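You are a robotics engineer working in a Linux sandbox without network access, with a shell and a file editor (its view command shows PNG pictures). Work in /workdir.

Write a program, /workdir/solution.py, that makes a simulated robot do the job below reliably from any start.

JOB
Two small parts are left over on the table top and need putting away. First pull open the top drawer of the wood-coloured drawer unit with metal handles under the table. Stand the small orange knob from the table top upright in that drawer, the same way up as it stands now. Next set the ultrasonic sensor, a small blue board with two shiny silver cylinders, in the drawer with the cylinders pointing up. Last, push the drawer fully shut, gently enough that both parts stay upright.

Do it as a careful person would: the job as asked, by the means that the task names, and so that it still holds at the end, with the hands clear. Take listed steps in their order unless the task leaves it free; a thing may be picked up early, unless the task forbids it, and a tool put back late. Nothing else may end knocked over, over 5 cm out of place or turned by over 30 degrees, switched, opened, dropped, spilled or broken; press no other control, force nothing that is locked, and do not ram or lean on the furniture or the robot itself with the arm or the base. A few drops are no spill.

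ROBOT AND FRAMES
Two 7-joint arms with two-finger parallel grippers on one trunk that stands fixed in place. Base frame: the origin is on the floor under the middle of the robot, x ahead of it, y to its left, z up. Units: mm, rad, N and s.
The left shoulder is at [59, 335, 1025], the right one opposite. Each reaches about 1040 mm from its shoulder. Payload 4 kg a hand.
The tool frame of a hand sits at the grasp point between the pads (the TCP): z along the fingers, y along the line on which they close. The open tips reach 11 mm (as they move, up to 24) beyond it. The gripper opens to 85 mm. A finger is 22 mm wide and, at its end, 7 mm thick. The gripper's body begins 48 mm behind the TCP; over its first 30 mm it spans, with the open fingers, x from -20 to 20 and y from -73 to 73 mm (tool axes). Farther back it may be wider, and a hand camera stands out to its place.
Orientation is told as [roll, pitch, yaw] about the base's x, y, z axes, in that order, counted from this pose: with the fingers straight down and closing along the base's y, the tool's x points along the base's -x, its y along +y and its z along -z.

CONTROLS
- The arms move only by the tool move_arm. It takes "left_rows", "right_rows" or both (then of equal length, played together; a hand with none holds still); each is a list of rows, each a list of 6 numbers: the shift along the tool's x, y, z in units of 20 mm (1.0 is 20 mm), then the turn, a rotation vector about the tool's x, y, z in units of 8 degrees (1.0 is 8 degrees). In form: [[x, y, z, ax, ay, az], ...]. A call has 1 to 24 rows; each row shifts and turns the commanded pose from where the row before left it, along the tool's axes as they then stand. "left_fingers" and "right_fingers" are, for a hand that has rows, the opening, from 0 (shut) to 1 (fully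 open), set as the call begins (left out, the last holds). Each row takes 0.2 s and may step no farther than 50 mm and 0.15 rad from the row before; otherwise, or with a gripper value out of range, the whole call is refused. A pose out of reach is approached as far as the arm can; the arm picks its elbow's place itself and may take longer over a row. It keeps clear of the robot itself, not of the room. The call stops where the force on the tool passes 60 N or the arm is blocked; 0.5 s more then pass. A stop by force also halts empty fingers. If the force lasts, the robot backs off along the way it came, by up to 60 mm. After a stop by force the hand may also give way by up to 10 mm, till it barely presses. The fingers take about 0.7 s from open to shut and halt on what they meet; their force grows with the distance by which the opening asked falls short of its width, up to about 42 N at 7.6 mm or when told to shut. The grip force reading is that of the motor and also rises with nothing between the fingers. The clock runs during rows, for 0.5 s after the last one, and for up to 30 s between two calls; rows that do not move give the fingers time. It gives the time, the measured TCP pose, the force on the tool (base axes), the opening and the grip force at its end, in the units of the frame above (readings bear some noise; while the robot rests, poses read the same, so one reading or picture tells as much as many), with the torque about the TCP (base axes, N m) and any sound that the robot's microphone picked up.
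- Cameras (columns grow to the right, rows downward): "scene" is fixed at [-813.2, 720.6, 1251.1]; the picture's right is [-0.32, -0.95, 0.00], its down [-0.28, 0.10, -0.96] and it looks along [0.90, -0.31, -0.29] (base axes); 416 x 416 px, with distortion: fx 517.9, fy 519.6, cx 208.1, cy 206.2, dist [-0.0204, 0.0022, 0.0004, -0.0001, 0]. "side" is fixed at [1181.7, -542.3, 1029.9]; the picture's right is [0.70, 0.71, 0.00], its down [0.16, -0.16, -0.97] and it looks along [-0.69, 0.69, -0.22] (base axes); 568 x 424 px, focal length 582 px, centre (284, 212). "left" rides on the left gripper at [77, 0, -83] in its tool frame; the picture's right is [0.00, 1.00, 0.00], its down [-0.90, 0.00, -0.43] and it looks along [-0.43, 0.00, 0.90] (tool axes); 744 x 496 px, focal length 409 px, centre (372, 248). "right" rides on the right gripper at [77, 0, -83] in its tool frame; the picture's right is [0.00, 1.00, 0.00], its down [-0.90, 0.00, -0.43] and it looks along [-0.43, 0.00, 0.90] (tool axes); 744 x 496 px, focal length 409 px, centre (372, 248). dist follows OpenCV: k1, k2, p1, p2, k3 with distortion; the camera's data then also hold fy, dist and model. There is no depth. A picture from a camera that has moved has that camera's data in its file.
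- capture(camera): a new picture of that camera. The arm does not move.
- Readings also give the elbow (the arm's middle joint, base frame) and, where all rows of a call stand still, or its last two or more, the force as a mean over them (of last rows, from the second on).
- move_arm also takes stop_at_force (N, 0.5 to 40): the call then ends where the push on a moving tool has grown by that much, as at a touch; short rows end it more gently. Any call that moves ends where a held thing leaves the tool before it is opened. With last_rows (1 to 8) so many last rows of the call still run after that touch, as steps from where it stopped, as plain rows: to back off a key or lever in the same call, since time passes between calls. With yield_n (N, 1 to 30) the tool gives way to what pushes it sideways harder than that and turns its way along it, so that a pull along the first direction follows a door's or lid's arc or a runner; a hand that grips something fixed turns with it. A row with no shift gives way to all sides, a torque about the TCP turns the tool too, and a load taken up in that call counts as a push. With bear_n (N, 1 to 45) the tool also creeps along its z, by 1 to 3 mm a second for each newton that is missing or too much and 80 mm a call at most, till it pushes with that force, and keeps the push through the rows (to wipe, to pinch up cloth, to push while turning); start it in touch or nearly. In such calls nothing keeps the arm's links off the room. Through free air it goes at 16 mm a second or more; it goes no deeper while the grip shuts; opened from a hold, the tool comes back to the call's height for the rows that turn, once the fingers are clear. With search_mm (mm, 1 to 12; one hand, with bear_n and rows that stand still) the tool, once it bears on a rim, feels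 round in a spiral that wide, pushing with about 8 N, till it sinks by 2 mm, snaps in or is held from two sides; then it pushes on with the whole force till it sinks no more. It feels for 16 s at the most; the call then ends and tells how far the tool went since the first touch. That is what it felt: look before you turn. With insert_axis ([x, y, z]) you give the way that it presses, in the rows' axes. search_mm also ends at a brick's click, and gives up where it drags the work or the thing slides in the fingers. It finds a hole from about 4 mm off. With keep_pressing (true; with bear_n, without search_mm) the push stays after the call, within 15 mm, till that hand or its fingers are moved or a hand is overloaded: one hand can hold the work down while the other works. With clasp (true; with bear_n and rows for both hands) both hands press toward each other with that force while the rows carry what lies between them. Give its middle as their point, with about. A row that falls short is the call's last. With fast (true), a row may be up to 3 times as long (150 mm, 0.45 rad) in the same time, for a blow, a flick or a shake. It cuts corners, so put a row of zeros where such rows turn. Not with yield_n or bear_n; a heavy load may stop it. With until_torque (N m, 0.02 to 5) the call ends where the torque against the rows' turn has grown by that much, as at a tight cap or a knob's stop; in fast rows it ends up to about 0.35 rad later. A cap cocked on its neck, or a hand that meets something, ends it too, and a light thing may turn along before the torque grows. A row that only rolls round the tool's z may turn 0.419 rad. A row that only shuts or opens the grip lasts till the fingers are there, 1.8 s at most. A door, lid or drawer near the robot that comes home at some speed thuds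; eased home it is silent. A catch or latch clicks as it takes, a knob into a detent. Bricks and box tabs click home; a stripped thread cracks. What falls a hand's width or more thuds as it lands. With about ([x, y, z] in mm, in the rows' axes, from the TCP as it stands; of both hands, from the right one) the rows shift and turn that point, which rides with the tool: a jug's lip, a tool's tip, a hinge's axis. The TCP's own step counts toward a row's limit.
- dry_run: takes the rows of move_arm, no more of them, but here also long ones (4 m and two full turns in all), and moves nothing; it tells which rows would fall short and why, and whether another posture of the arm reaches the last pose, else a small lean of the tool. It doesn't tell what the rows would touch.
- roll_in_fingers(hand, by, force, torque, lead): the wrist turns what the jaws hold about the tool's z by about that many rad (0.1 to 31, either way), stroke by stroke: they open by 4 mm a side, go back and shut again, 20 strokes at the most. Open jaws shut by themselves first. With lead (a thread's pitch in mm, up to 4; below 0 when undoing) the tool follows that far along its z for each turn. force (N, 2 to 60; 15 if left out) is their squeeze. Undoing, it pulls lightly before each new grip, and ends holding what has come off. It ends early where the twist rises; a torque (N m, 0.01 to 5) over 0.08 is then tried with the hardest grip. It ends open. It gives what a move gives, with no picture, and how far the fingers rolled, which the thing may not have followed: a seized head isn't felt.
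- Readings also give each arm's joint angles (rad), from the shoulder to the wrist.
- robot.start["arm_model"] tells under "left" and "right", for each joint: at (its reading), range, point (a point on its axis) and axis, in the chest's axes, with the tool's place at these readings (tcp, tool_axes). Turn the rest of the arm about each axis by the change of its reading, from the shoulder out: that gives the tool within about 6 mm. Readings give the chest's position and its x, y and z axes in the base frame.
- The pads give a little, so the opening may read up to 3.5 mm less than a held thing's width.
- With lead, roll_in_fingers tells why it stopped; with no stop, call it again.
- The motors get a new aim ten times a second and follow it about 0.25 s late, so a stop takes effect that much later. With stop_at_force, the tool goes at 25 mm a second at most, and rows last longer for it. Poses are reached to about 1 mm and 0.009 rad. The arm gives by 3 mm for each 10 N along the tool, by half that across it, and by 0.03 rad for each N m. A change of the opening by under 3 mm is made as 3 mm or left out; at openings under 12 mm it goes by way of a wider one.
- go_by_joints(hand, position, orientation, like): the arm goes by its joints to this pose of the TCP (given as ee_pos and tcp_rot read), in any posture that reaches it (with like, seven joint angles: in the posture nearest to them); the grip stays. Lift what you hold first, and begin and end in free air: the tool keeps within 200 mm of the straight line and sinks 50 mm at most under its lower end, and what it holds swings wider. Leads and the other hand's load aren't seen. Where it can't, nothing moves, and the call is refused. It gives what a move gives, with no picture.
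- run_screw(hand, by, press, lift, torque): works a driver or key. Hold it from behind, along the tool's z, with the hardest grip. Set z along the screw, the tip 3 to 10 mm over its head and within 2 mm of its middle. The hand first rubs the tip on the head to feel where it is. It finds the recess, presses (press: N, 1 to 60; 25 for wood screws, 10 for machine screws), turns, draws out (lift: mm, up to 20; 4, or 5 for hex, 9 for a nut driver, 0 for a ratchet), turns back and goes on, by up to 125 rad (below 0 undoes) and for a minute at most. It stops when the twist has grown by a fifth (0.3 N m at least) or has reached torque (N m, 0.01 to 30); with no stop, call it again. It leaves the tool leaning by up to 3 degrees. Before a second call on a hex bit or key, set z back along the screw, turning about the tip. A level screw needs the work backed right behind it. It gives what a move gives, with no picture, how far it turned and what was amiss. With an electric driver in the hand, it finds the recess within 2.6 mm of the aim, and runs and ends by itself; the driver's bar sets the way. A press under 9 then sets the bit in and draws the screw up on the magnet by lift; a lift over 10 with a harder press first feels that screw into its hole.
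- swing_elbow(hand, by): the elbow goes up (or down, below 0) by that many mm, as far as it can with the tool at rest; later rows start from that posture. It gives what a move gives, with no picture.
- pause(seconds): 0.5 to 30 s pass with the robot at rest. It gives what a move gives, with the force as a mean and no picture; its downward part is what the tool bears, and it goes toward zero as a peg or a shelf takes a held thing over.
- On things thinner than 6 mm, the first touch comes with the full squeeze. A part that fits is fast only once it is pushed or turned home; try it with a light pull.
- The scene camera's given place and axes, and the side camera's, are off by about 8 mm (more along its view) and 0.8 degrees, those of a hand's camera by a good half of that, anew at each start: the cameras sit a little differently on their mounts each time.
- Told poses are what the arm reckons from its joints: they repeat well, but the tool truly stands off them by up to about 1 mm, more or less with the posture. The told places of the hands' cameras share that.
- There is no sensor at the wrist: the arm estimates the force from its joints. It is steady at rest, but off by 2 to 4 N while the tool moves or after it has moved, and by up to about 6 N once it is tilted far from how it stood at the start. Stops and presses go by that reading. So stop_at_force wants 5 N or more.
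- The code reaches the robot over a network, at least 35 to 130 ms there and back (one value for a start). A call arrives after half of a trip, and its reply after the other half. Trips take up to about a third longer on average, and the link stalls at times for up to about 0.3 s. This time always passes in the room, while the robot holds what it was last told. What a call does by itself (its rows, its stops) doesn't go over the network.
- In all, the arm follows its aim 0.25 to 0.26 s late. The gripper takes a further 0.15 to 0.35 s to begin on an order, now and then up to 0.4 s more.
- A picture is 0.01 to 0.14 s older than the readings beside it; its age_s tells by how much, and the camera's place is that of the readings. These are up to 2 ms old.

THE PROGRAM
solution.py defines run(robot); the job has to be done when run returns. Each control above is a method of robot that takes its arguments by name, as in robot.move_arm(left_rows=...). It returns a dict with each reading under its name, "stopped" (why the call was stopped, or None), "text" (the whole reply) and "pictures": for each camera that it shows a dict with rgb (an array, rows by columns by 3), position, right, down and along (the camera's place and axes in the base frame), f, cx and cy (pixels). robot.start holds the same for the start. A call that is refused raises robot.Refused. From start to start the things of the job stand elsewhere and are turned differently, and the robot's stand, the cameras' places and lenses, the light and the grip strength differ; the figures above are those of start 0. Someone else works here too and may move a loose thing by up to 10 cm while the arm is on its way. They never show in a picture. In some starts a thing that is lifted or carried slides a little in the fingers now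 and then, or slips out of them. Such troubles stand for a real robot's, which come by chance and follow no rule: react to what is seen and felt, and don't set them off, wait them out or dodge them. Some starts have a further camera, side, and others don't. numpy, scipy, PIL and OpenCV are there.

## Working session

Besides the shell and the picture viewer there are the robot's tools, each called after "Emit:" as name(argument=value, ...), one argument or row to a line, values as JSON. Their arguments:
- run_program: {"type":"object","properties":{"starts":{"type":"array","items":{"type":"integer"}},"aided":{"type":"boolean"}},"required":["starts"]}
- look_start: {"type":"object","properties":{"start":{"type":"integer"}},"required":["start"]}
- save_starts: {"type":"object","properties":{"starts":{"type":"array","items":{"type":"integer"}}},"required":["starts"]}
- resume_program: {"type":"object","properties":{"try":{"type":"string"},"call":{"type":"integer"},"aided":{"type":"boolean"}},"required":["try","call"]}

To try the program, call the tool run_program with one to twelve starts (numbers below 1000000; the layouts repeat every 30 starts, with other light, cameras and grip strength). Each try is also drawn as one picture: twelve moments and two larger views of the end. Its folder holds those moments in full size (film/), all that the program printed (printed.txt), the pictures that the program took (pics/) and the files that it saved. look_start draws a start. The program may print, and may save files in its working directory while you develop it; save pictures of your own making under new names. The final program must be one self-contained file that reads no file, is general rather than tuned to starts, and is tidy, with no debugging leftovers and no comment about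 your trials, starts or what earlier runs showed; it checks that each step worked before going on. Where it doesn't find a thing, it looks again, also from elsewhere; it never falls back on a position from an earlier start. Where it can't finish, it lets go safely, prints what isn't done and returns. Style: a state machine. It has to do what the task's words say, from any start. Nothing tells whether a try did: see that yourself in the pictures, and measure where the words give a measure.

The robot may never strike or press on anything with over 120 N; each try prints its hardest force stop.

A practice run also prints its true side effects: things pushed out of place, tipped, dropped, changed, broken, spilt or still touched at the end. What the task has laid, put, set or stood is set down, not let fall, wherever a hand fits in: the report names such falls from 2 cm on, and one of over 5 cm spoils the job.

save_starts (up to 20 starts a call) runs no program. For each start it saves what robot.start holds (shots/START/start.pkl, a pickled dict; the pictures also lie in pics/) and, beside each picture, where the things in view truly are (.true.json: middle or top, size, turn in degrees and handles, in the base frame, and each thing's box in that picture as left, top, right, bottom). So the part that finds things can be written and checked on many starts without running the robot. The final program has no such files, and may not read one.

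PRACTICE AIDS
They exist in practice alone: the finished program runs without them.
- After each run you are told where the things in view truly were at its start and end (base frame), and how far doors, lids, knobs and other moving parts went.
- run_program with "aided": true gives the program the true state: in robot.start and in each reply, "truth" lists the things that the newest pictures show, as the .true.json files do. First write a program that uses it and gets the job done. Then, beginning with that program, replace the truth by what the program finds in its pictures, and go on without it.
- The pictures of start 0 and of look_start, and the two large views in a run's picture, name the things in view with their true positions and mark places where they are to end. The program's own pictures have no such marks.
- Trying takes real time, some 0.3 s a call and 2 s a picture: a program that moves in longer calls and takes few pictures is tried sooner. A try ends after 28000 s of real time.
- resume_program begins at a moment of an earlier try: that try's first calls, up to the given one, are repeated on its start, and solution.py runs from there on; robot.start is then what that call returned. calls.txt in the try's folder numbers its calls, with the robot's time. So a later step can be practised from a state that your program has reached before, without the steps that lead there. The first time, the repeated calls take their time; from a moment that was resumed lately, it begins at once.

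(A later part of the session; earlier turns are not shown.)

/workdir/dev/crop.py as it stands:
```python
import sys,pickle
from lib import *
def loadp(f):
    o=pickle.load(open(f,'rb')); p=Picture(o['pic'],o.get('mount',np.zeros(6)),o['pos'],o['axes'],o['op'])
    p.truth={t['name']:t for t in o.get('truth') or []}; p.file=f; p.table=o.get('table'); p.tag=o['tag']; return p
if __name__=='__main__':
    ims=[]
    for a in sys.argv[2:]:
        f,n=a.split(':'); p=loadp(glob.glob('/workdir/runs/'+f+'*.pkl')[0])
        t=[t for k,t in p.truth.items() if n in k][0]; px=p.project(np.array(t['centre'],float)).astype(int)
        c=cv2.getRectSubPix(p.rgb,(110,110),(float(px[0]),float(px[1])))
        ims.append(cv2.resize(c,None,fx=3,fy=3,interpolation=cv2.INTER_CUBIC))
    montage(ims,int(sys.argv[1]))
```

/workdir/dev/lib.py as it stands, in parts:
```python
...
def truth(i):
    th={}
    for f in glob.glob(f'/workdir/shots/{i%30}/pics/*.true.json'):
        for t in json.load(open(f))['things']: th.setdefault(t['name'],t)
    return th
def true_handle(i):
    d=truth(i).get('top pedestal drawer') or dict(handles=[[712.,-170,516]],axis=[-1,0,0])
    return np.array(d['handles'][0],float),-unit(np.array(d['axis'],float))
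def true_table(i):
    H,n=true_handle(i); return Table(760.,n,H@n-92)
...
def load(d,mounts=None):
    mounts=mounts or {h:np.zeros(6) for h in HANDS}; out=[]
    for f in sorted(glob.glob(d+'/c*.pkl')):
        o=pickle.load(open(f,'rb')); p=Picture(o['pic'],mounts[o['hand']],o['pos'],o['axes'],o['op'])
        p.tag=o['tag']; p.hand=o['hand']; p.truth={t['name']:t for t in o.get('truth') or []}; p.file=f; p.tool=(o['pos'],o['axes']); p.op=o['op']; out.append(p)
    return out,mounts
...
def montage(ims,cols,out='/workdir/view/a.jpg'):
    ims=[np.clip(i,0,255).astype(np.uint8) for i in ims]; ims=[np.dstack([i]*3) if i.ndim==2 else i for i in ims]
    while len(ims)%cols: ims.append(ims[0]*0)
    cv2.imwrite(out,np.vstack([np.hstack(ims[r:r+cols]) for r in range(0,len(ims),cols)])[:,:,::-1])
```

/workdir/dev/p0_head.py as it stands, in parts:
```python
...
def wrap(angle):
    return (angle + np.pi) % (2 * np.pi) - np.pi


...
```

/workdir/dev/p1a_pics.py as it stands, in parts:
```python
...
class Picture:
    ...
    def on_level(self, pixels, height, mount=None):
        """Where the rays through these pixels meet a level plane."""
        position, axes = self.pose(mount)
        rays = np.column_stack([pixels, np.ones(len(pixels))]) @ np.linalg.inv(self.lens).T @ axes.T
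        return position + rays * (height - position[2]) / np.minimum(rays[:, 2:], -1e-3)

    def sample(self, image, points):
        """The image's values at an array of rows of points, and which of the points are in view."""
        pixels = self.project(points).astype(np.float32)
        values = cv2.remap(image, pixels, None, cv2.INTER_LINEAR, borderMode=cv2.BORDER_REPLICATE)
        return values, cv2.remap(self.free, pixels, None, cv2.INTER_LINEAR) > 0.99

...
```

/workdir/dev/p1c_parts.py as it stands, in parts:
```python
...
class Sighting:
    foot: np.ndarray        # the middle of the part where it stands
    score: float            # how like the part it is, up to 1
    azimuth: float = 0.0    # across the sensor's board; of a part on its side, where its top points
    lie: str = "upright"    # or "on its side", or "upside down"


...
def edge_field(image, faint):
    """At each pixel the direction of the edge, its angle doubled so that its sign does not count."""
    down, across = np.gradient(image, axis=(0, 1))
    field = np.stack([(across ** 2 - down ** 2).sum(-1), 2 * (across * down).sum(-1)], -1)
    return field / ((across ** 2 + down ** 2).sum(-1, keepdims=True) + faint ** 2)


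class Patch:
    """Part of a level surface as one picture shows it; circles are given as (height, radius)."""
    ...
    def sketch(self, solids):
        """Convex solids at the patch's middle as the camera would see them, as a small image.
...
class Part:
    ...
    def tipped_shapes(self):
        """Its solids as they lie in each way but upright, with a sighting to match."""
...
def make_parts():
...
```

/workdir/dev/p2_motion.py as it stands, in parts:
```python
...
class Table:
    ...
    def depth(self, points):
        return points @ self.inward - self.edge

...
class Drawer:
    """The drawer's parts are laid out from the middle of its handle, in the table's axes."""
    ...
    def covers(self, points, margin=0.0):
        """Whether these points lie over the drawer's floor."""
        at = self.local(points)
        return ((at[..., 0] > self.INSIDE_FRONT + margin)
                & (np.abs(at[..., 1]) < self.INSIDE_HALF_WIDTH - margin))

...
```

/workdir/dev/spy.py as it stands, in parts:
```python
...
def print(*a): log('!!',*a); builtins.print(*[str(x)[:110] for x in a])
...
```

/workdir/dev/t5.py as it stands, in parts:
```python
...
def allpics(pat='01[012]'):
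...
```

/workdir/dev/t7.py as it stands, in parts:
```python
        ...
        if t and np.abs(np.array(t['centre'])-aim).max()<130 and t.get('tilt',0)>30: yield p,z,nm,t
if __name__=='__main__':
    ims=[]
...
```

View /workdir/view/a.jpg

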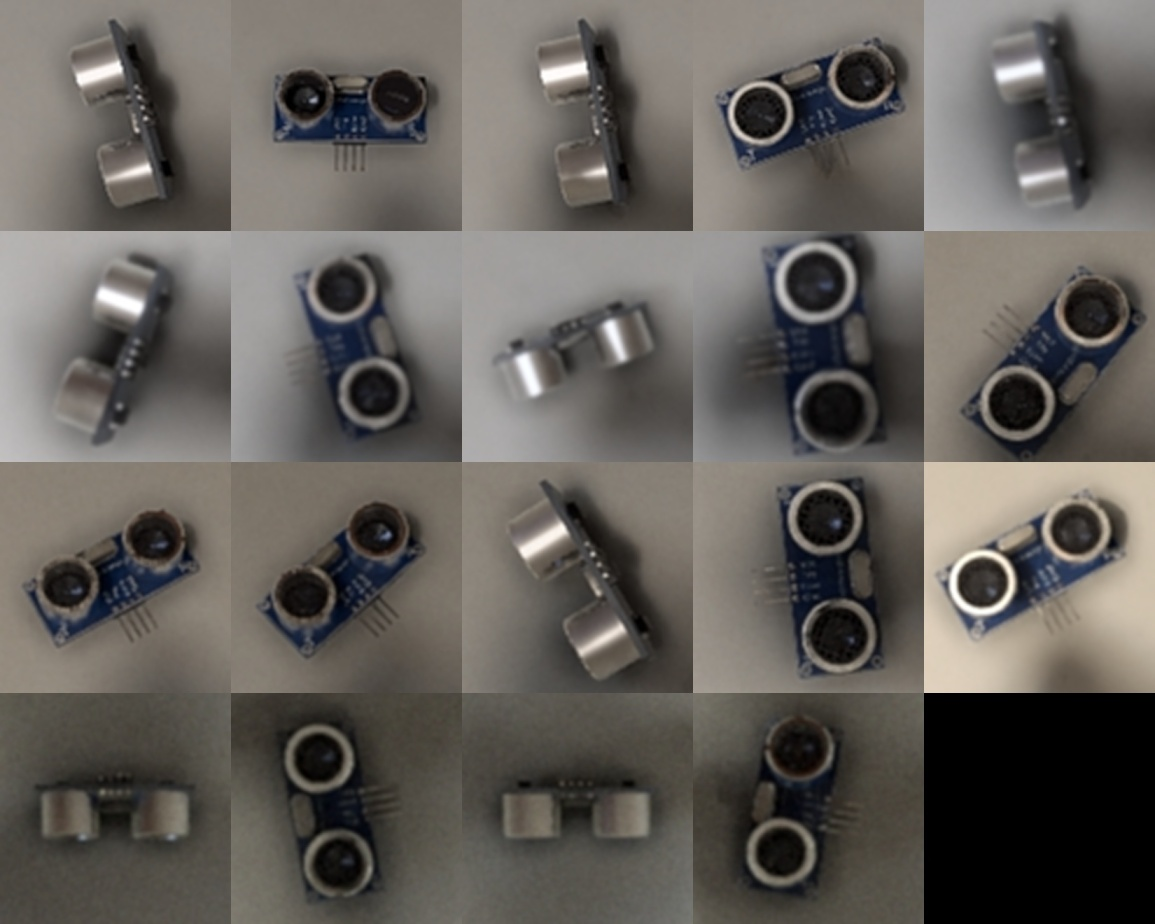

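```bash
cd /workdir && grep -n -B8 -A3 "did not come down" runs/013_start10/log.txt | cut -c1-250; cd dev; cat > t8.py <<'E'
from t5 import *
parts=make_parts(); C=[]
for p,z,T in allpics('01[0123]'):
    if p.tag.startswith(('cal','measure','near','approach')): continue
    if '011_start10' in p.file and int(p.file.split('/c')[-1][:2])>26: continue
    if '011_start15' in p.file and int(p.file.split('/c')[-1][:2])>15: continue
    aim=p.on_level(np.array([[372.,230]]),z)[0]
    i=int(p.file.split('start')[-1].split('/')[0]); H,nn=true_handle(i); D=Drawer(true_table(i),H,340.)
    for part,name in zip(parts,('spare knob','ultrasonic sensor')):
        t=p.truth.get(name); near=t and np.abs(np.array(t['centre'])-aim).max()<120 and abs(t['centre'][2]-z)<30
        tip=near and t.get('tilt',0)>30
        if not tip and (np.random.rand()<0.5): continue
        P=Patch(p,np.append(t['centre'][:2],z) if tip else aim,60 if tip else 130)
        ok=D.covers(P.feet,6) if z<700 else T.depth(P.feet)>0
        if t and not tip: ok&=np.linalg.norm(P.feet[...,:2]-t['centre'][:2],axis=-1)>45
        logs,seen=p.sample(P.logs,P.feet); sh=list(part.tipped_shapes())
        pickle.dump(dict(name=part.name,z=z,tip=tip,t=t,file=p.file[14:-4],logs=logs,seen=seen,ok=ok,bare=P.bare,feet=P.feet[...,:2].astype(np.float32),sk=[(P.sketch(s).astype(np.float16),g.lie,g.azimuth) for s,g in sh]),open(f'/tmp/case{len(C):03d}.pkl','wb')); C.append(tip)
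print(len(C),sum(map(bool,C)))
E
python3 t8.py; du -sh /tmp/case000.pkl
```

```text
54-   34 go r 126.0 [365.6, -587.9, 1045.0] F [0.8, 0.6, -0.3] op 69.9 0.1 q [-0.69, 0.09, 0.02, 1.79, -0.0, 1.06, 0.01] dq 0.02  
55-   35 go l 131.6 [785.5, 178.2, 878.1] F [-1.0, 0.3, 0.8] op 85.2 0.1 q [-0.07, 1.17, -0.14, 0.58, -0.48, 1.32, -1.62] dq 0.04  
56-   36 mo l 133.4 [785.4, 178.5, 878.1] F [-1.0, 0.0, 0.8] op 65.3 0.1 q [-0.07, 1.17, -0.14, 0.59, -0.48, 1.32, -1.62] dq   
57-   37 mo l 135.2 [796.0, 123.3, 811.9] F [-1.9, -0.1, 1.5] op 65.3 0.0 q [0.01, 1.28, -0.15, 0.56, -0.49, 1.2, -1.62] dq   
58-   cpu 0.0
59-STATE take_part 
60-   38 mo l 139.8 [797.9, 118.2, 781.1] F [-3.9, 0.3, 4.9] op 65.7 1.1 q [0.01, 1.32, -0.15, 0.56, -0.5, 1.16, -1.61] dq   
61-   cpu 0.0
62:!! take_part: the fingers did not come down on the bare surface
63-STATE recover 
64-   39 mo l 141.5 [790.1, 157.0, 832.9] F [-1.0, -1.0, -0.8] op 65.3 0.1 q [-0.04, 1.23, -0.15, 0.62, -0.5, 1.22, -1.6] dq   
65-   cpu 0.0
202 82
3.3M	/tmp/case000.pkl
```

```bash
cd /workdir && sed -n '36,40p' runs/013_start10/calls.txt | cut -c1-300; grep -h -B2 -A1 "STATE take_part" runs/013_start1[03]/log.txt | grep " mo " | cut -c1-200 | sed 's/ q \[.*\] dq//' | head -20
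```

```text
36 133.4 s move_arm
37 135.2 s move_arm
38 139.8 s move_arm
39 141.5 s move_arm
40 146.9 s go_by_joints
   37 mo l 135.2 [796.0, 123.3, 811.9] F [-1.9, -0.1, 1.5] op 65.3 0.0   
   38 mo l 139.8 [797.9, 118.2, 781.1] F [-3.9, 0.3, 4.9] op 65.7 1.1   
   44 mo l 173.5 [793.6, 125.2, 811.3] F [-1.3, -0.7, 0.6] op 65.3 0.0   
   45 mo l 178.2 [795.7, 118.5, 781.1] F [-2.6, -0.6, 0.4] op 65.3 0.3  stopped in row 20 (left hand): the force on the tool changed by as much as was
   68 mo r 270.8 [661.5, -159.1, 540.3] F [-0.3, 0.5, 0.1] op 65.3 0.1   
   69 mo r 275.1 [664.8, -164.2, 510.8] F [-1.4, 0.1, 1.6] op 65.3 0.0  stopped in row 19 (right hand): the force on the tool changed by as much as was 
   85 mo r 316.5 [685.3, -175.7, 540.5] F [0.4, -1.6, -1.0] op 66.0 0.1   
   86 mo r 320.9 [691.9, -173.5, 511.7] F [-2.6, -2.7, 6.6] op 61.6 3.2  stopped in row 19 (right hand): the force on the tool changed by as much as was
   105 mo r 394.2 [662.3, -156.9, 540.4] F [-2.1, 1.8, -0.4] op 65.7 0.1   
   106 mo r 398.6 [664.6, -162.5, 510.7] F [-1.7, 0.6, 1.2] op 65.7 0.8  stopped in row 19 (right hand): the force on the tool changed by as much as was
   35 mo l 115.2 [853.8, -127.2, 807.2] F [2.0, 1.6, 1.2] op 65.2 0.0   
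   36 mo l 119.3 [858.1, -133.1, 779.0] F [0.4, -0.4, 4.1] op 65.2 0.3  stopped in row 18 (left hand): the force on the tool changed by as much as was
   55 mo r 200.1 [632.8, -149.2, 547.7] F [-0.9, -0.5, 2.0] op 38.0 0.1   
   56 mo r 204.7 [633.7, -148.7, 514.1] F [-1.4, 1.7, 0.5] op 38.0 0.0  stopped in row 21 (right hand): the force on the tool changed by as much as was 
   77 mo l 257.9 [639.3, -80.2, 545.1] F [0.9, 0.4, 2.7] op 65.5 0.0   
   78 mo l 262.8 [640.7, -83.5, 510.4] F [-1.0, -1.0, 2.4] op 65.5 0.2  stopped in row 21 (left hand): the force on the tool changed by as much as was
   98 mo r 344.2 [664.2, -205.0, 544.1] F [-0.3, -1.1, 0.0] op 65.2 0.1   
   99 mo r 348.9 [664.9, -211.4, 510.4] F [-0.4, 0.4, 1.8] op 65.2 0.3  stopped in row 20 (right hand): the force on the tool changed by as much as was 
   115 mo r 395.5 [675.7, -131.7, 542.6] F [0.0, 0.0, -0.8] op 65.2 0.1   
   116 mo r 400.1 [681.6, -127.1, 510.2] F [-1.5, 0.4, -1.2] op 65.2 0.2  stopped in row 20 (right hand): the force on the tool changed by as much as 
```

```bash
cd /workdir/dev && cat > t9.py <<'E'
from lib import *
def orange(t):
    w=t[...,0]-t[...,2]; return np.clip(np.maximum(w/0.7,(t[...,0]+w)/0.35),0,1)
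def darkblue(t): return np.clip(-t[...,0]/0.8,0,1)
def blue(t): return np.clip((t[...,2]-t[...,0])/0.4,0,1)
def run(which,faint=0.03,tf=0.2,nw=1.0,pw=0.3,mode='split',paint=None,show=False):
    res=[]
    for f in sorted(glob.glob('/tmp/case*.pkl')):
        if not NAMES[f]==which: continue
        c=pickle.load(open(f,'rb')); edges=edge_field(c['logs'],faint)*c['seen'][...,None]; painted=(paint(c['logs']-c['bare'])*c['seen']).astype(np.float32); S=[]
        for sk,lie,az in c['sk']:
            sk=sk.astype(np.float32); sk[...,:3]*=nw
            out=edge_field(cv2.GaussianBlur(sk,(0,0),0.5),tf); whole=sk[...,3]; core=sk[...,4] if which=='sensor' else whole
            border=cv2.dilate(whole,np.ones((11,11)))-whole
            def agree(w): 
                o=out*w[...,None]; return sum(cv2.filter2D(edges[...,k],-1,o[...,k]) for k in range(2))/np.linalg.norm(o,axis=-1).sum()
            if mode=='split':
                side=out@[np.cos(2*az),-np.sin(2*az)]>0
                shape=np.sqrt(np.maximum(agree(side),0)*np.maximum(agree(~side),0))
            elif mode=='min':
                side=out@[np.cos(2*az),-np.sin(2*az)]>0
                shape=np.maximum(np.minimum(agree(side),agree(~side)),0)
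            else: shape=np.maximum(agree(whole*0+1),0)
            colour=cv2.filter2D(painted,-1,core/core.sum()-border/border.sum())
            sc=shape*np.maximum(colour,0)**pw*c['ok']; S.append((float(sc.max()),lie,az,c['feet'].reshape(-1,2)[sc.argmax()]))
        k=max(S,key=lambda s:s[0]); t=c['t']
        if c['tip']:
            riv=max(s[0] for s in S if s[1]!=k[1] or (k[1]=='on its side' and abs(wrap(s[2]-k[2]))>0.8))
            good=np.linalg.norm(k[3]-t['centre'][:2])<9 and (k[1]=='upside down')==(t['tilt']>150) and (which=='knob' or abs(wrap((k[2]-np.radians(t['yaw']))*(1+(t['tilt']>150))))<0.35)
            res.append((True,c['z'],k[0],(k[0]-riv) if good else -1,c['file'],t['tilt']))
        else: res.append((False,c['z'],k[0],0,c['file'],0))
    print(which,dict(faint=faint,tf=tf,nw=nw,pw=pw,mode=mode,paint=paint.__name__))
    for z in(760,490):
        tr=[r for r in res if r[0] and r[1]==z]; fa=sorted([r[2] for r in res if not r[0] and r[1]==z])[::-1]
        print('  ',z,'n',len(tr),'true',np.sort([r[2] for r in tr])[:4].round(2),'med',np.median([r[2] for r in tr]).round(2),'margin',np.sort([r[3] for r in tr])[:4].round(2),'false',np.round(fa[:4],2),[r[4] for r in tr if r[3]<0][:3])
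NAMES={f:pickle.load(open(f,'rb'))['name'] for f in glob.glob('/tmp/case*.pkl')}
if __name__=='__main__':
    for kw in eval(sys.argv[2]): run(sys.argv[1],**kw)
E
(python3 t9.py sensor "[dict(paint=darkblue),dict(paint=darkblue,pw=0),dict(paint=darkblue,mode='min'),dict(paint=darkblue,pw=0,faint=.06),dict(paint=darkblue,pw=0,nw=2),dict(paint=darkblue,pw=0,nw=2,tf=.4,faint=.05)]" > /tmp/a.txt & python3 t9.py knob "[dict(paint=orange),dict(paint=orange,mode='all'),dict(paint=orange,nw=.3),dict(paint=orange,nw=.5,faint=.05,pw=.5),dict(paint=orange,nw=1,faint=.015,pw=.5)]" > /tmp/b.txt; wait); cat /tmp/a.txt /tmp/b.txt
```

```text
Still running in the background as job /tmp/bash_jobs.1000/7929d7e6c936 (pid 3390).
```

```bash
cat /tmp/a.txt /tmp/b.txt
```

```text
sensor {'faint': 0.03, 'tf': 0.2, 'nw': 1.0, 'pw': 0.3, 'mode': 'split', 'paint': 'darkblue'}
   760 n 12 true [0.34 0.34 0.36 0.38] med 0.41 margin [0.07 0.09 0.1  0.12] false [0.39 0.34 0.32 0.32] []
   490 n 19 true [0.3  0.3  0.32 0.32] med 0.36 margin [-1. -1. -1. -1.] false [0.37 0.28 0.28 0.27] ['010_start6/c16_find_part', '010_start6/c21_find_part', '013_start10/c15_tipped']
sensor {'faint': 0.03, 'tf': 0.2, 'nw': 1.0, 'pw': 0, 'mode': 'split', 'paint': 'darkblue'}
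   760 n 12 true [0.55 0.57 0.57 0.57] med 0.57 margin [0.1  0.11 0.12 0.12] false [0.66 0.59 0.58 0.57] []
   490 n 19 true [0.4  0.46 0.47 0.48] med 0.52 margin [-1. -1. -1. -1.] false [0.61 0.47 0.4  0.4 ] ['010_start6/c15_find_part', '010_start6/c16_find_part', '010_start6/c21_find_part']
sensor {'faint': 0.03, 'tf': 0.2, 'nw': 1.0, 'pw': 0.3, 'mode': 'min', 'paint': 'darkblue'}
   760 n 12 true [0.32 0.33 0.33 0.37] med 0.38 margin [0.08 0.08 0.1  0.12] false [0.37 0.31 0.25 0.23] []
   490 n 19 true [0.27 0.27 0.3  0.3 ] med 0.34 margin [-1. -1. -1. -1.] false [0.31 0.26 0.26 0.23] ['010_start6/c16_find_part', '010_start6/c21_find_part', '013_start10/c11_tipped']
sensor {'faint': 0.06, 'tf': 0.2, 'nw': 1.0, 'pw': 0, 'mode': 'split', 'paint': 'darkblue'}
   760 n 12 true [0.52 0.54 0.54 0.54] med 0.55 margin [0.11 0.12 0.13 0.13] false [0.57 0.56 0.54 0.52] []
   490 n 19 true [0.38 0.4  0.4  0.43] med 0.45 margin [-1. -1. -1. -1.] false [0.57 0.45 0.41 0.41] ['010_start6/c15_find_part', '010_start6/c16_find_part', '010_start6/c21_find_part']
sensor {'faint': 0.03, 'tf': 0.2, 'nw': 2, 'pw': 0, 'mode': 'split', 'paint': 'darkblue'}
   760 n 12 true [0.55 0.57 0.57 0.58] med 0.59 margin [0.1  0.1  0.12 0.13] false [0.65 0.58 0.58 0.56] []
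   490 n 19 true [0.41 0.47 0.48 0.48] med 0.52 margin [-1. -1. -1. -1.] false [0.61 0.47 0.4  0.39] ['010_start6/c15_find_part', '010_start6/c16_find_part', '010_start6/c21_find_part']
sensor {'faint': 0.05, 'tf': 0.4, 'nw': 2, 'pw': 0, 'mode': 'split', 'paint': 'darkblue'}
   760 n 12 true [0.54 0.56 0.56 0.56] med 0.58 margin [0.11 0.11 0.12 0.12] false [0.6  0.58 0.55 0.52] []
   490 n 19 true [0.39 0.42 0.43 0.46] med 0.48 margin [-1. -1. -1. -1.] false [0.59 0.46 0.41 0.41] ['010_start6/c15_find_part', '010_start6/c16_find_part', '010_start6/c21_find_part']
knob {'faint': 0.03, 'tf': 0.2, 'nw': 1.0, 'pw': 0.3, 'mode': 'split', 'paint': 'orange'}
   760 n 22 true [0.24 0.47 0.47 0.48] med 0.54 margin [-1.    0.09  0.11  0.12] false [0.49 0.3  0.28 0.2 ] ['012_start22/c26_tipped']
   490 n 29 true [0.45 0.47 0.5  0.56] med 0.62 margin [-1. -1. -1. -1.] false [0.38 0.38 0.37 0.37] ['012_start19/c09_find', '012_start19/c11_tipped', '012_start19/c15_find']
knob {'faint': 0.03, 'tf': 0.2, 'nw': 1.0, 'pw': 0.3, 'mode': 'all', 'paint': 'orange'}
   760 n 22 true [0.24 0.47 0.48 0.49] med 0.55 margin [-1.    0.09  0.11  0.11] false [0.49 0.32 0.31 0.24] ['012_start22/c26_tipped']
   490 n 29 true [0.46 0.48 0.51 0.56] med 0.62 margin [-1. -1. -1. -1.] false [0.39 0.38 0.37 0.37] ['012_start19/c09_find', '012_start19/c11_tipped', '012_start19/c15_find']
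knob {'faint': 0.03, 'tf': 0.2, 'nw': 0.3, 'pw': 0.3, 'mode': 'split', 'paint': 'orange'}
   760 n 22 true [0.23 0.47 0.49 0.49] med 0.54 margin [-1.    0.09  0.09  0.1 ] false [0.49 0.29 0.24 0.22] ['012_start22/c26_tipped']
   490 n 29 true [0.46 0.47 0.5  0.57] med 0.64 margin [-1. -1. -1. -1.] false [0.39 0.39 0.38 0.37] ['012_start19/c09_find', '012_start19/c11_tipped', '012_start19/c15_find']
knob {'faint': 0.05, 'tf': 0.2, 'nw': 0.5, 'pw': 0.5, 'mode': 'split', 'paint': 'orange'}
   760 n 22 true [0.17 0.41 0.42 0.43] med 0.5 margin [-1.    0.08  0.13  0.13] false [0.34 0.21 0.19 0.15] ['012_start22/c26_tipped']
   490 n 29 true [0.4  0.42 0.46 0.53] med 0.59 margin [-1.   -1.   -1.    0.01] false [0.27 0.25 0.24 0.23] ['012_start19/c11_tipped', '012_start19/c15_find', '012_start19/c17_tipped']
knob {'faint': 0.015, 'tf': 0.2, 'nw': 1, 'pw': 0.5, 'mode': 'split', 'paint': 'orange'}
   760 n 22 true [0.2  0.42 0.43 0.45] med 0.52 margin [-1.    0.09  0.11  0.12] false [0.37 0.25 0.24 0.15] ['012_start22/c26_tipped']
   490 n 29 true [0.41 0.45 0.48 0.53] med 0.59 margin [-1. -1. -1. -1.] false [0.29 0.28 0.26 0.26] ['012_start19/c09_find', '012_start19/c11_tipped', '012_start19/c15_find']
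```

```bash
cd /workdir/dev && python3 - <<'E'
s=open('t9.py').read()
s=s.replace("c['feet'].reshape(-1,2)[sc.argmax()]))","c['feet'].reshape(-1,2)[sc.argmax()],np.unravel_index(sc.argmax(),sc.shape),whole))")
s=s.replace("        if c['tip']:\n","        im=cv2.resize(cv2.getRectSubPix(np.exp(c['logs'])-8,(71,71),(float(k[4][1]),float(k[4][0]))),(213,213)); m=cv2.resize(k[5],(213,213))>.5; im[m&~cv2.erode(m.astype(np.uint8),np.ones((3,3))).astype(bool)]=(0,255,0); im=np.clip(im,0,255).astype(np.uint8); cv2.putText(im,f'{k[0]:.2f} '+c['file'][1:19],(2,12),0,.45,(255,255,0),1)\n        if c['tip']:\n")
s=s.replace("t['tilt']))\n        else: res.append((False,c['z'],k[0],0,c['file'],0))","t['tilt'],im))\n        else: res.append((False,c['z'],k[0],0,c['file'],0,im))")
s=s.replace("    print(which,dict","    if show: montage([r[-1] for r in sorted([r for r in res if r[0]],key=lambda r:r[3])[:12]+sorted([r for r in res if not r[0] and r[1]==490],key=lambda r:-r[2])[:6]],6,f'/workdir/view/{which}.jpg')\n    print(which,dict")
open('t9.py','w').write(s)
E
(python3 t9.py sensor "[dict(paint=darkblue,pw=0,show=1)]" > /tmp/a.txt & python3 t9.py knob "[dict(paint=orange,show=1)]" > /tmp/b.txt; wait); python3 -c "
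import cv2,numpy as np; cv2.imwrite('/workdir/view/a.jpg',np.vstack([cv2.imread('/workdir/view/sensor.jpg'),cv2.imread('/workdir/view/knob.jpg')[:426]]))"
```

```text
(no output)
```

View /workdir/view/a.jpg

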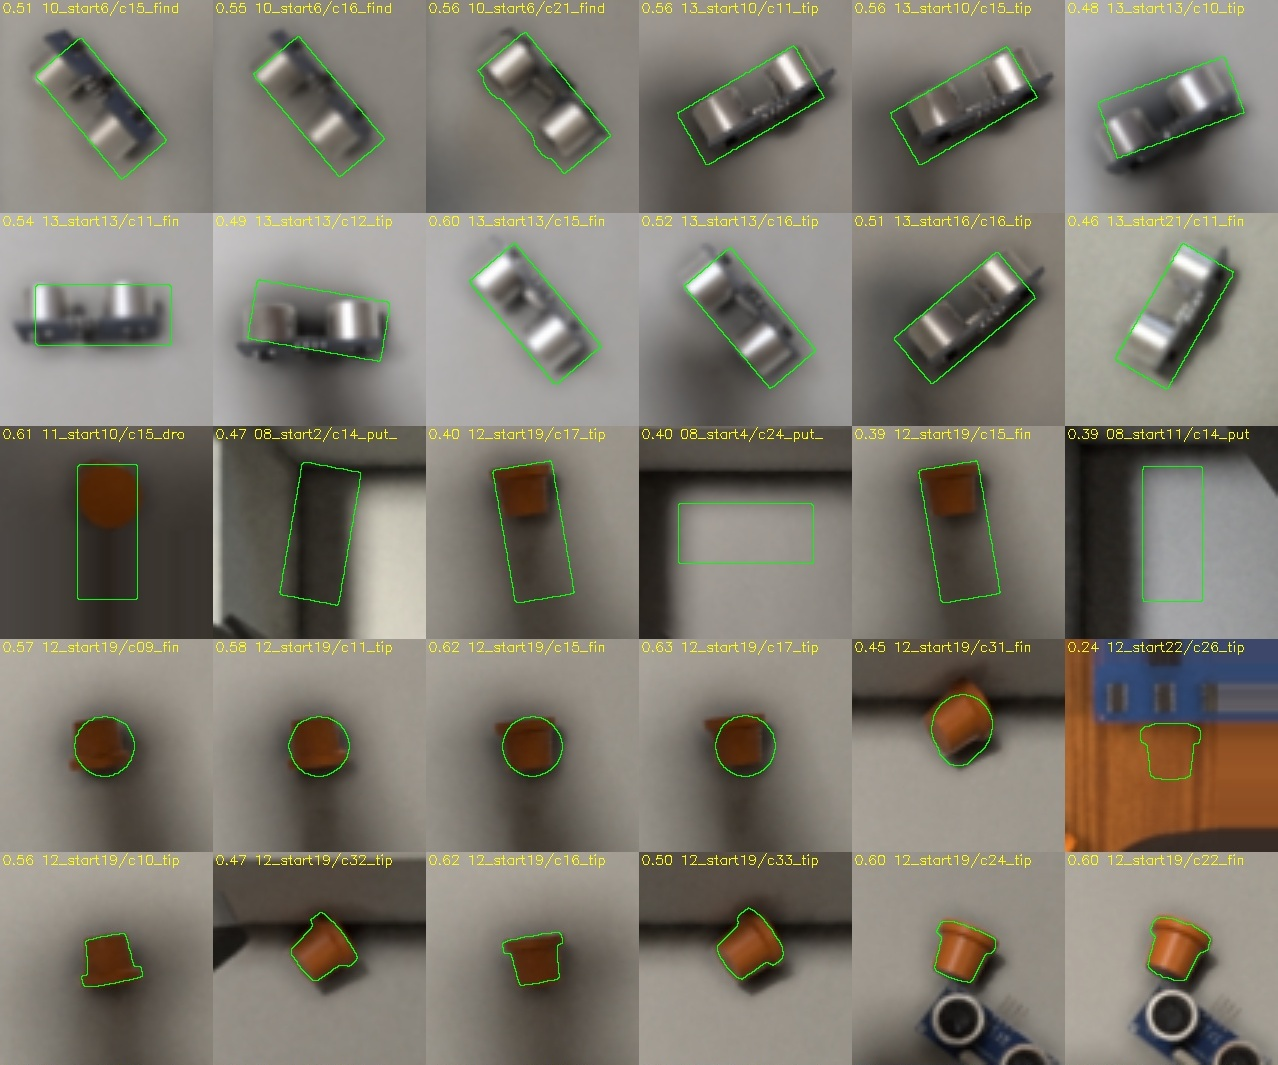

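```bash
cd /workdir/dev && cat > t9.py <<'E'
from lib import *
cv2.setNumThreads(1)
COL=dict(knob=((.2,-.35,-.95),(.2,-.35,-.95),.6),sensor=((-1.0,-.8,-.35),(.3,.3,.25),1.2))
def run(which,halo=0.4,hs=4,win=11,chroma=1.0,iso=0.5,floor=0.08,k=None,show=False,hp=0):
    res=[]; c1,c2,sh=COL[which]; sh=k or sh
    M=(np.eye(3)*chroma+(1-chroma)/3).astype(np.float32)
    for f in sorted(glob.glob('/tmp/case*.pkl')):
        if not NAMES[f]==which: continue
        c=pickle.load(open(f,'rb')); L=(c['logs']-c['bare'])@M; S=[]; surf=c['bare']-c['bare'][0]
        HP=(lambda x:x-cv2.GaussianBlur(x,(0,0),hp)) if hp else (lambda x:x)
        L=HP(L)
        d,a=np.gradient(L,axis=(0,1)); T=cv2.GaussianBlur(np.stack([(a*a-d*d).sum(-1),2*(a*d).sum(-1),(a*a+d*d).sum(-1)],-1),(0,0),12)
        isot=1-np.hypot(T[...,0],T[...,1])/(T[...,2]+1e-5); ok=c['ok']*(cv2.erode(c['seen'].astype(np.uint8),np.ones((15,15)))>0)*np.minimum(isot/iso,1)
        P=np.dstack([L,(L**2).sum(-1)]).astype(np.float32)
        for sk,lie,az in c['sk']:
            sk=sk.astype(np.float32); whole,core=sk[...,3:4],sk[...,4:5]
            t=core*(c1-surf)+(whole-core)*(c2-surf)+sh*(sk[...,2:3]-whole)-halo*(1-whole)*cv2.GaussianBlur(whole,(0,0),hs)[...,None]*2
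            t=HP(cv2.GaussianBlur((t@M).astype(np.float32),(0,0),.6))
            w=cv2.dilate(whole,cv2.getStructuringElement(cv2.MORPH_ELLIPSE,(win,win))); w/=w.sum()
            t=t-(t*w[...,None]).sum((0,1)); m=cv2.filter2D(P,-1,w); var=m[...,3]-(m[...,:3]**2).sum(-1)
            sc=sum(cv2.filter2D(L[...,j],-1,t[...,j]*w) for j in range(3))/np.sqrt((np.maximum(var,0)+floor**2)*((t**2).sum(-1)*w).sum())*ok
            S.append((float(sc.max()),lie,az,c['feet'].reshape(-1,2)[sc.argmax()],np.unravel_index(sc.argmax(),sc.shape),whole[...,0]))
        b=max(S,key=lambda s:s[0]); t=c['t']
        im=cv2.resize(cv2.getRectSubPix(np.exp(c['logs'])-8,(71,71),(float(b[4][1]),float(b[4][0]))),(213,213)); m=cv2.resize(b[5],(213,213))>.5; im[m&~cv2.erode(m.astype(np.uint8),np.ones((3,3))).astype(bool)]=(0,255,0); im=np.clip(im,0,255).astype(np.uint8); cv2.putText(im,f'{b[0]:.2f} '+c['file'][1:19],(2,12),0,.45,(255,255,0),1)
        if c['tip']:
            if b[0]==0 or not cv2.erode(c['seen'].astype(np.uint8),np.ones((15,15)))[60,60]: continue
            riv=max(s[0] for s in S if s[1]!=b[1] or (b[1]=='on its side' and abs(wrap(s[2]-b[2]))>0.8))
            good=np.linalg.norm(b[3]-t['centre'][:2])<9 and (b[1]=='upside down')==(t['tilt']>150) and (which=='knob' or abs(wrap((b[2]-np.radians(t['yaw']))*(1+(t['tilt']>150))))<0.35)
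            res.append((True,c['z'],b[0],(b[0]-riv) if good else -1,c['file'],im))
        else: res.append((False,c['z'],b[0],0,c['file'],im))
    if show: montage([r[-1] for r in sorted([r for r in res if r[0]],key=lambda r:r[3])[:6]+sorted([r for r in res if not r[0] and r[1]==490],key=lambda r:-r[2])[:6]],6,f'/workdir/view/{which}.jpg')
    for z in(760,490):
        tr=[r for r in res if r[0] and r[1]==z]; fa=sorted([r[2] for r in res if not r[0] and r[1]==z])[::-1]
        print('  ',z,'n',len(tr),'true',np.sort([r[2] for r in tr])[:4].round(2),'med',np.median([r[2] for r in tr]).round(2),'margin',np.sort([r[3] for r in tr])[:5].round(2),'false',np.round(fa[:4],2),[r[4] for r in tr if r[3]<0][:2])
NAMES={f:pickle.load(open(f,'rb'))['name'] for f in glob.glob('/tmp/case*.pkl')}
if __name__=='__main__':
    for kw in eval(sys.argv[2]): print(sys.argv[1],kw); run(sys.argv[1],**kw)
E
export OMP_NUM_THREADS=1; time (python3 t9.py sensor "[dict(show=1),dict(hp=6),dict(hp=4,chroma=2)]" > /tmp/a.txt & python3 t9.py knob "[dict(show=1),dict(chroma=3),dict(hp=4,chroma=2)]" > /tmp/b.txt; wait); cat /tmp/a.txt /tmp/b.txt; python3 -c "
import cv2,numpy as np; cv2.imwrite('/workdir/view/a.jpg',np.vstack([cv2.imread('/workdir/view/sensor.jpg'),cv2.imread('/workdir/view/knob.jpg')]))"
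```

```text
sensor {'show': 1}
   760 n 12 true [0.58 0.6  0.62 0.63] med 0.7 margin [0.04 0.07 0.1  0.11 0.12] false [0.59 0.54 0.53 0.53] []
   490 n 19 true [0.53 0.54 0.55 0.58] med 0.7 margin [-1. -1. -1. -1. -1.] false [0.67 0.65 0.64 0.63] ['010_start6/c21_find_part', '013_start13/c12_tipped']
sensor {'hp': 6}
   760 n 12 true [0.54 0.56 0.56 0.56] med 0.57 margin [0.06 0.06 0.07 0.07 0.08] false [0.58 0.55 0.52 0.51] []
   490 n 19 true [0.43 0.46 0.47 0.52] med 0.68 margin [-1. -1. -1. -1. -1.] false [0.61 0.57 0.57 0.57] ['013_start10/c11_tipped', '013_start10/c15_tipped']
sensor {'hp': 4, 'chroma': 2}
   760 n 12 true [0.53 0.55 0.55 0.55] med 0.59 margin [0.21 0.23 0.23 0.24 0.24] false [0.52 0.42 0.4  0.39] []
   490 n 19 true [0.33 0.34 0.4  0.45] med 0.56 margin [-1. -1. -1. -1. -1.] false [0.57 0.56 0.55 0.53] ['013_start10/c11_tipped', '013_start10/c15_tipped']
knob {'show': 1}
   760 n 21 true [0.42 0.43 0.45 0.57] med 0.66 margin [-1. -1. -1. -1. -1.] false [0.65 0.6  0.58 0.58] ['012_start22/c14_tipped', '012_start22/c22_find']
   490 n 29 true [0.46 0.49 0.54 0.65] med 0.75 margin [-1. -1. -1.  0.  0.] false [0.52 0.45 0.44 0.44] ['011_start10/c22_drop', '012_start19/c31_find']
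knob {'chroma': 3}
   760 n 21 true [0.38 0.39 0.41 0.41] med 0.49 margin [-1. -1. -1. -1. -1.] false [0.49 0.48 0.48 0.47] ['012_start22/c14_tipped', '012_start22/c21_find_part']
   490 n 29 true [0.74 0.75 0.76 0.81] med 0.87 margin [-1.   -1.   -1.    0.01  0.01] false [0.37 0.36 0.35 0.34] ['012_start19/c31_find', '012_start19/c32_tipped']
knob {'hp': 4, 'chroma': 2}
   760 n 21 true [0.41 0.45 0.46 0.46] med 0.52 margin [-1.   -1.   -1.    0.01  0.02] false [0.55 0.51 0.47 0.47] ['012_start22/c22_find', '012_start22/c23_tipped']
   490 n 29 true [0.45 0.49 0.49 0.61] med 0.72 margin [-1.   -1.   -1.    0.03  0.04] false [0.31 0.28 0.27 0.26] ['012_start19/c31_find', '012_start19/c32_tipped']
real	6m29.953s
user	10m15.815s
sys	0m8.971s
```

View /workdir/view/a.jpg

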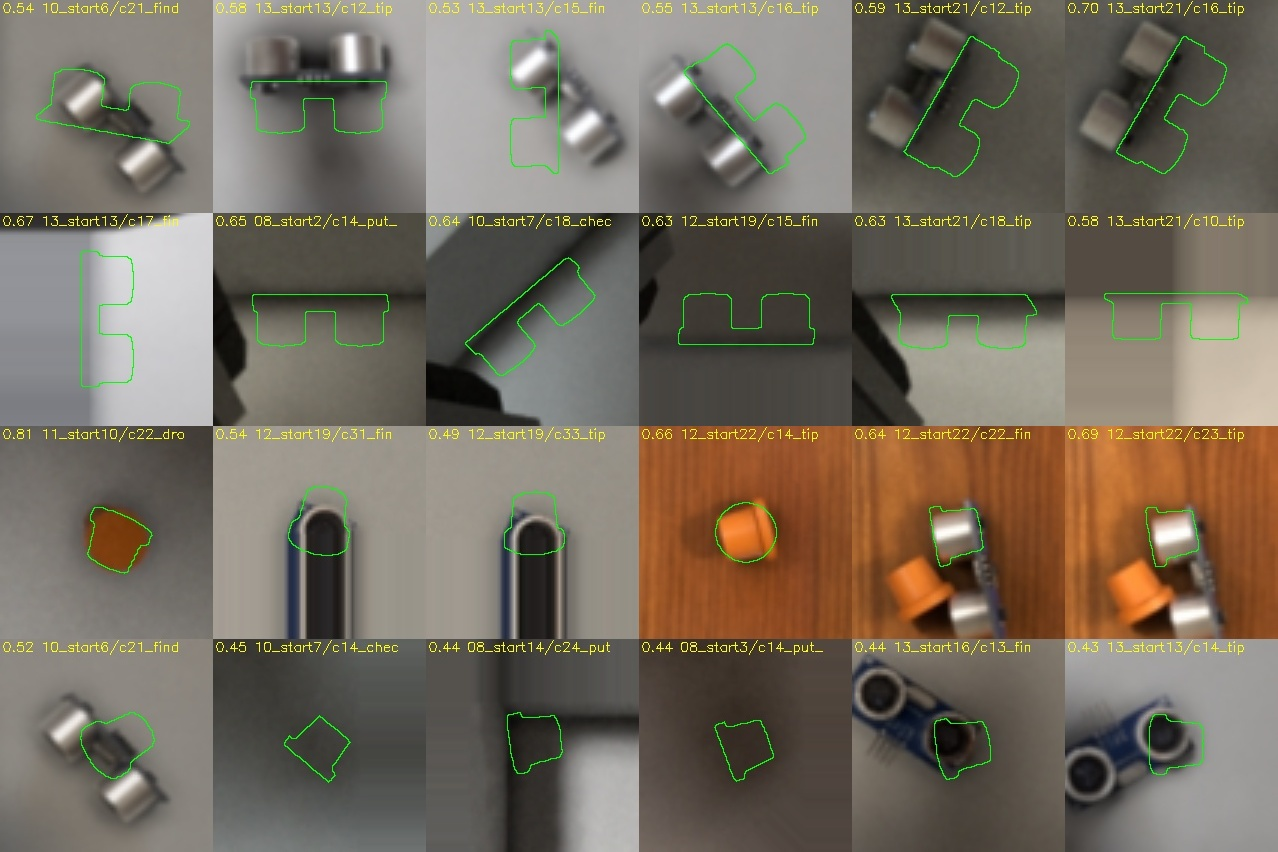

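```bash
cd /workdir/dev && cat > t9.py <<'E'
from lib import *
cv2.setNumThreads(1)
def orange(t):
    w=t[...,0]-t[...,2]; return np.clip(np.maximum(w/0.7,(t[...,0]+w)/0.3),0,1)
def blue(t): return np.clip((t[...,2]-t[...,0])/0.5,0,1)*np.clip(-t[...,0]/0.4,0,1)
def run(which,faint=0.05,tf=0.2,pw=1.,split=True,win=9,show=False,nw=1):
    res=[]; paint=dict(knob=orange,sensor=blue)[which]
    for f in sorted(glob.glob('/tmp/case*.pkl')):
        if not NAMES[f]==which: continue
        c=pickle.load(open(f,'rb')); edges=(edge_field(c['logs'],faint)*c['seen'][...,None]).astype(np.float32); painted=(paint(c['logs']-c['bare'])*c['seen']).astype(np.float32); S=[]
        en=(edges**2).sum(-1); ok=c['ok']*(cv2.erode(c['seen'].astype(np.uint8),np.ones((15,15)))>0); e0,e1=edges[...,0].copy(),edges[...,1].copy()
        for sk,lie,az in c['sk'][::1 if c['tip'] else 3]:
            sk=sk.astype(np.float32); whole=sk[...,3].copy(); core=sk[...,4].copy() if which=='sensor' else whole; sk[...,:3]*=nw
            out=edge_field(cv2.GaussianBlur(sk,(0,0),0.5),tf).astype(np.float32); w=cv2.dilate(whole,cv2.getStructuringElement(cv2.MORPH_ELLIPSE,(win,win)))
            F=lambda a,k:cv2.filter2D(a,-1,k)
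            def agree(m): return np.maximum(F(e0,out[...,0]*m)+F(e1,out[...,1]*m),0)
            if split:
                side=(out@[np.cos(2*az),-np.sin(2*az)]>0); a=2*np.sqrt(agree(side)*agree(~side))
            else: a=agree(1)
            shape=a/np.sqrt((out**2).sum()*(np.maximum(F(en,w),0)+.03*w.sum()))
            colour=1-(core.sum()+F(painted,w-2*core))/whole.sum()
            sc=shape*np.maximum(colour,0)**pw*ok
            S.append((float(sc.max()),lie,az,c['feet'].reshape(-1,2)[sc.argmax()],np.unravel_index(sc.argmax(),sc.shape),whole))
        b=max(S,key=lambda s:s[0]); t=c['t']
        im=cv2.resize(cv2.getRectSubPix(np.exp(c['logs'])-8,(71,71),(float(b[4][1]),float(b[4][0]))),(213,213)); m=cv2.resize(b[5],(213,213))>.5; im[m&~cv2.erode(m.astype(np.uint8),np.ones((3,3))).astype(bool)]=(0,255,0); im=np.clip(im,0,255).astype(np.uint8); cv2.putText(im,f'{b[0]:.2f} '+c['file'][1:19],(2,12),0,.45,(255,255,0),1)
        if c['tip']:
            if b[0]==0 or not ok[60,60]: continue
            riv=max(s[0] for s in S if s[1]!=b[1] or (b[1]=='on its side' and abs(wrap(s[2]-b[2]))>0.8))
            good=np.linalg.norm(b[3]-t['centre'][:2])<9 and (b[1]=='upside down')==(t['tilt']>150) and (which=='knob' or abs(wrap((b[2]-np.radians(t['yaw']))*(1+(t['tilt']>150))))<0.35)
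            res.append((True,c['z'],b[0],(b[0]-riv) if good else -1,c['file'],im))
        else: res.append((False,c['z'],b[0],0,c['file'],im))
    if show: montage([r[-1] for r in sorted([r for r in res if r[0]],key=lambda r:r[3])[:6]+sorted([r for r in res if not r[0] and r[1]==490],key=lambda r:-r[2])[:6]],6,f'/workdir/view/{which}.jpg')
    for z in(760,490):
        tr=[r for r in res if r[0] and r[1]==z]; fa=sorted([r[2] for r in res if not r[0] and r[1]==z])[::-1]
        print('  ',z,'n',len(tr),'true',np.sort([r[2] for r in tr])[:4].round(2),'med',np.median([r[2] for r in tr]).round(2),'margin',np.sort([r[3] for r in tr])[:5].round(2),'false',np.round(fa[:4],2),[r[4] for r in tr if r[3]<0][:2])
NAMES={f:pickle.load(open(f,'rb'))['name'] for f in glob.glob('/tmp/case*.pkl')}
if __name__=='__main__':
    for kw in eval(sys.argv[2]): print(sys.argv[1],kw); run(sys.argv[1],**kw)
E
export OMP_NUM_THREADS=1; time (python3 t9.py sensor "[dict(show=1),dict(faint=.1),dict(pw=.5),dict(split=0),dict(nw=2,faint=.08)]" > /tmp/a.txt & python3 t9.py knob "[dict(show=1),dict(faint=.03),dict(pw=.5),dict(split=0),dict(nw=.5,faint=.08)]" > /tmp/b.txt; wait); cat /tmp/a.txt /tmp/b.txt; python3 -c "
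import cv2,numpy as np; cv2.imwrite('/workdir/view/a.jpg',np.vstack([cv2.imread('/workdir/view/sensor.jpg'),cv2.imread('/workdir/view/knob.jpg')]))"
```

```text
sensor {'show': 1}
   760 n 12 true [0.25 0.26 0.26 0.27] med 0.3 margin [0.07 0.1  0.13 0.13 0.13] false [0.34 0.26 0.25 0.24] []
   490 n 19 true [0.2  0.21 0.21 0.22] med 0.25 margin [-1. -1. -1. -1. -1.] false [0.22 0.21 0.21 0.21] ['013_start10/c10_find', '013_start10/c14_find']
sensor {'faint': 0.1}
   760 n 12 true [0.26 0.26 0.27 0.28] med 0.31 margin [0.09 0.11 0.13 0.13 0.13] false [0.31 0.26 0.24 0.24] []
   490 n 19 true [0.19 0.2  0.21 0.22] med 0.24 margin [-1.   -1.   -1.   -1.    0.01] false [0.24 0.22 0.21 0.2 ] ['013_start10/c10_find', '013_start10/c14_find']
sensor {'pw': 0.5}
   760 n 12 true [0.34 0.34 0.34 0.35] med 0.37 margin [0.12 0.13 0.14 0.14 0.15] false [0.39 0.34 0.32 0.31] []
   490 n 19 true [0.26 0.26 0.27 0.28] med 0.3 margin [-1.   -1.   -1.   -1.    0.01] false [0.26 0.25 0.25 0.24] ['013_start10/c10_find', '013_start10/c14_find']
sensor {'split': 0}
   760 n 12 true [0.26 0.27 0.27 0.27] med 0.3 margin [-1.    0.04  0.06  0.07  0.07] false [0.38 0.37 0.34 0.34] ['012_start22/c23_tipped']
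   490 n 19 true [0.23 0.23 0.25 0.25] med 0.27 margin [-1. -1. -1. -1. -1.] false [0.37 0.36 0.35 0.34] ['010_start6/c15_find_part', '010_start6/c16_find_part']
sensor {'nw': 2, 'faint': 0.08}
   760 n 12 true [0.28 0.29 0.29 0.3 ] med 0.33 margin [0.09 0.11 0.14 0.15 0.15] false [0.33 0.27 0.27 0.25] []
   490 n 19 true [0.23 0.23 0.25 0.25] med 0.28 margin [-1.   -1.   -1.   -1.    0.01] false [0.24 0.23 0.23 0.21] ['013_start10/c10_find', '013_start10/c14_find']
knob {'show': 1}
   760 n 21 true [0.16 0.2  0.21 0.27] med 0.3 margin [0.08 0.08 0.09 0.1  0.1 ] false [0.2  0.09 0.08 0.06] []
   490 n 29 true [0.25 0.26 0.29 0.36] med 0.43 margin [0.07 0.08 0.08 0.09 0.09] false [0.12 0.1  0.09 0.09] []
knob {'faint': 0.03}
   760 n 21 true [0.16 0.2  0.2  0.27] med 0.29 margin [0.08 0.08 0.09 0.09 0.1 ] false [0.2  0.09 0.07 0.07] []
   490 n 29 true [0.25 0.26 0.28 0.34] med 0.42 margin [0.06 0.07 0.08 0.08 0.09] false [0.12 0.1  0.09 0.09] []
knob {'pw': 0.5}
   760 n 21 true [0.29 0.33 0.33 0.35] med 0.39 margin [0.12 0.14 0.15 0.15 0.15] false [0.3  0.16 0.13 0.13] []
   490 n 29 true [0.32 0.33 0.36 0.42] med 0.49 margin [0.06 0.08 0.09 0.09 0.09] false [0.2  0.19 0.19 0.18] []
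knob {'split': 0}
   760 n 21 true [0.16 0.2  0.21 0.28] med 0.3 margin [0.07 0.08 0.09 0.1  0.1 ] false [0.2  0.11 0.08 0.07] []
   490 n 29 true [0.26 0.27 0.29 0.36] med 0.43 margin [0.07 0.08 0.09 0.09 0.09] false [0.12 0.12 0.1  0.09] []
knob {'nw': 0.5, 'faint': 0.08}
   760 n 21 true [0.15 0.19 0.2  0.26] med 0.29 margin [0.05 0.07 0.07 0.09 0.09] false [0.2  0.08 0.07 0.06] []
   490 n 29 true [0.24 0.24 0.26 0.36] med 0.42 margin [0.05 0.06 0.07 0.07 0.07] false [0.12 0.09 0.09 0.08] []
real	4m20.700s
user	7m39.886s
sys	0m7.837s
```

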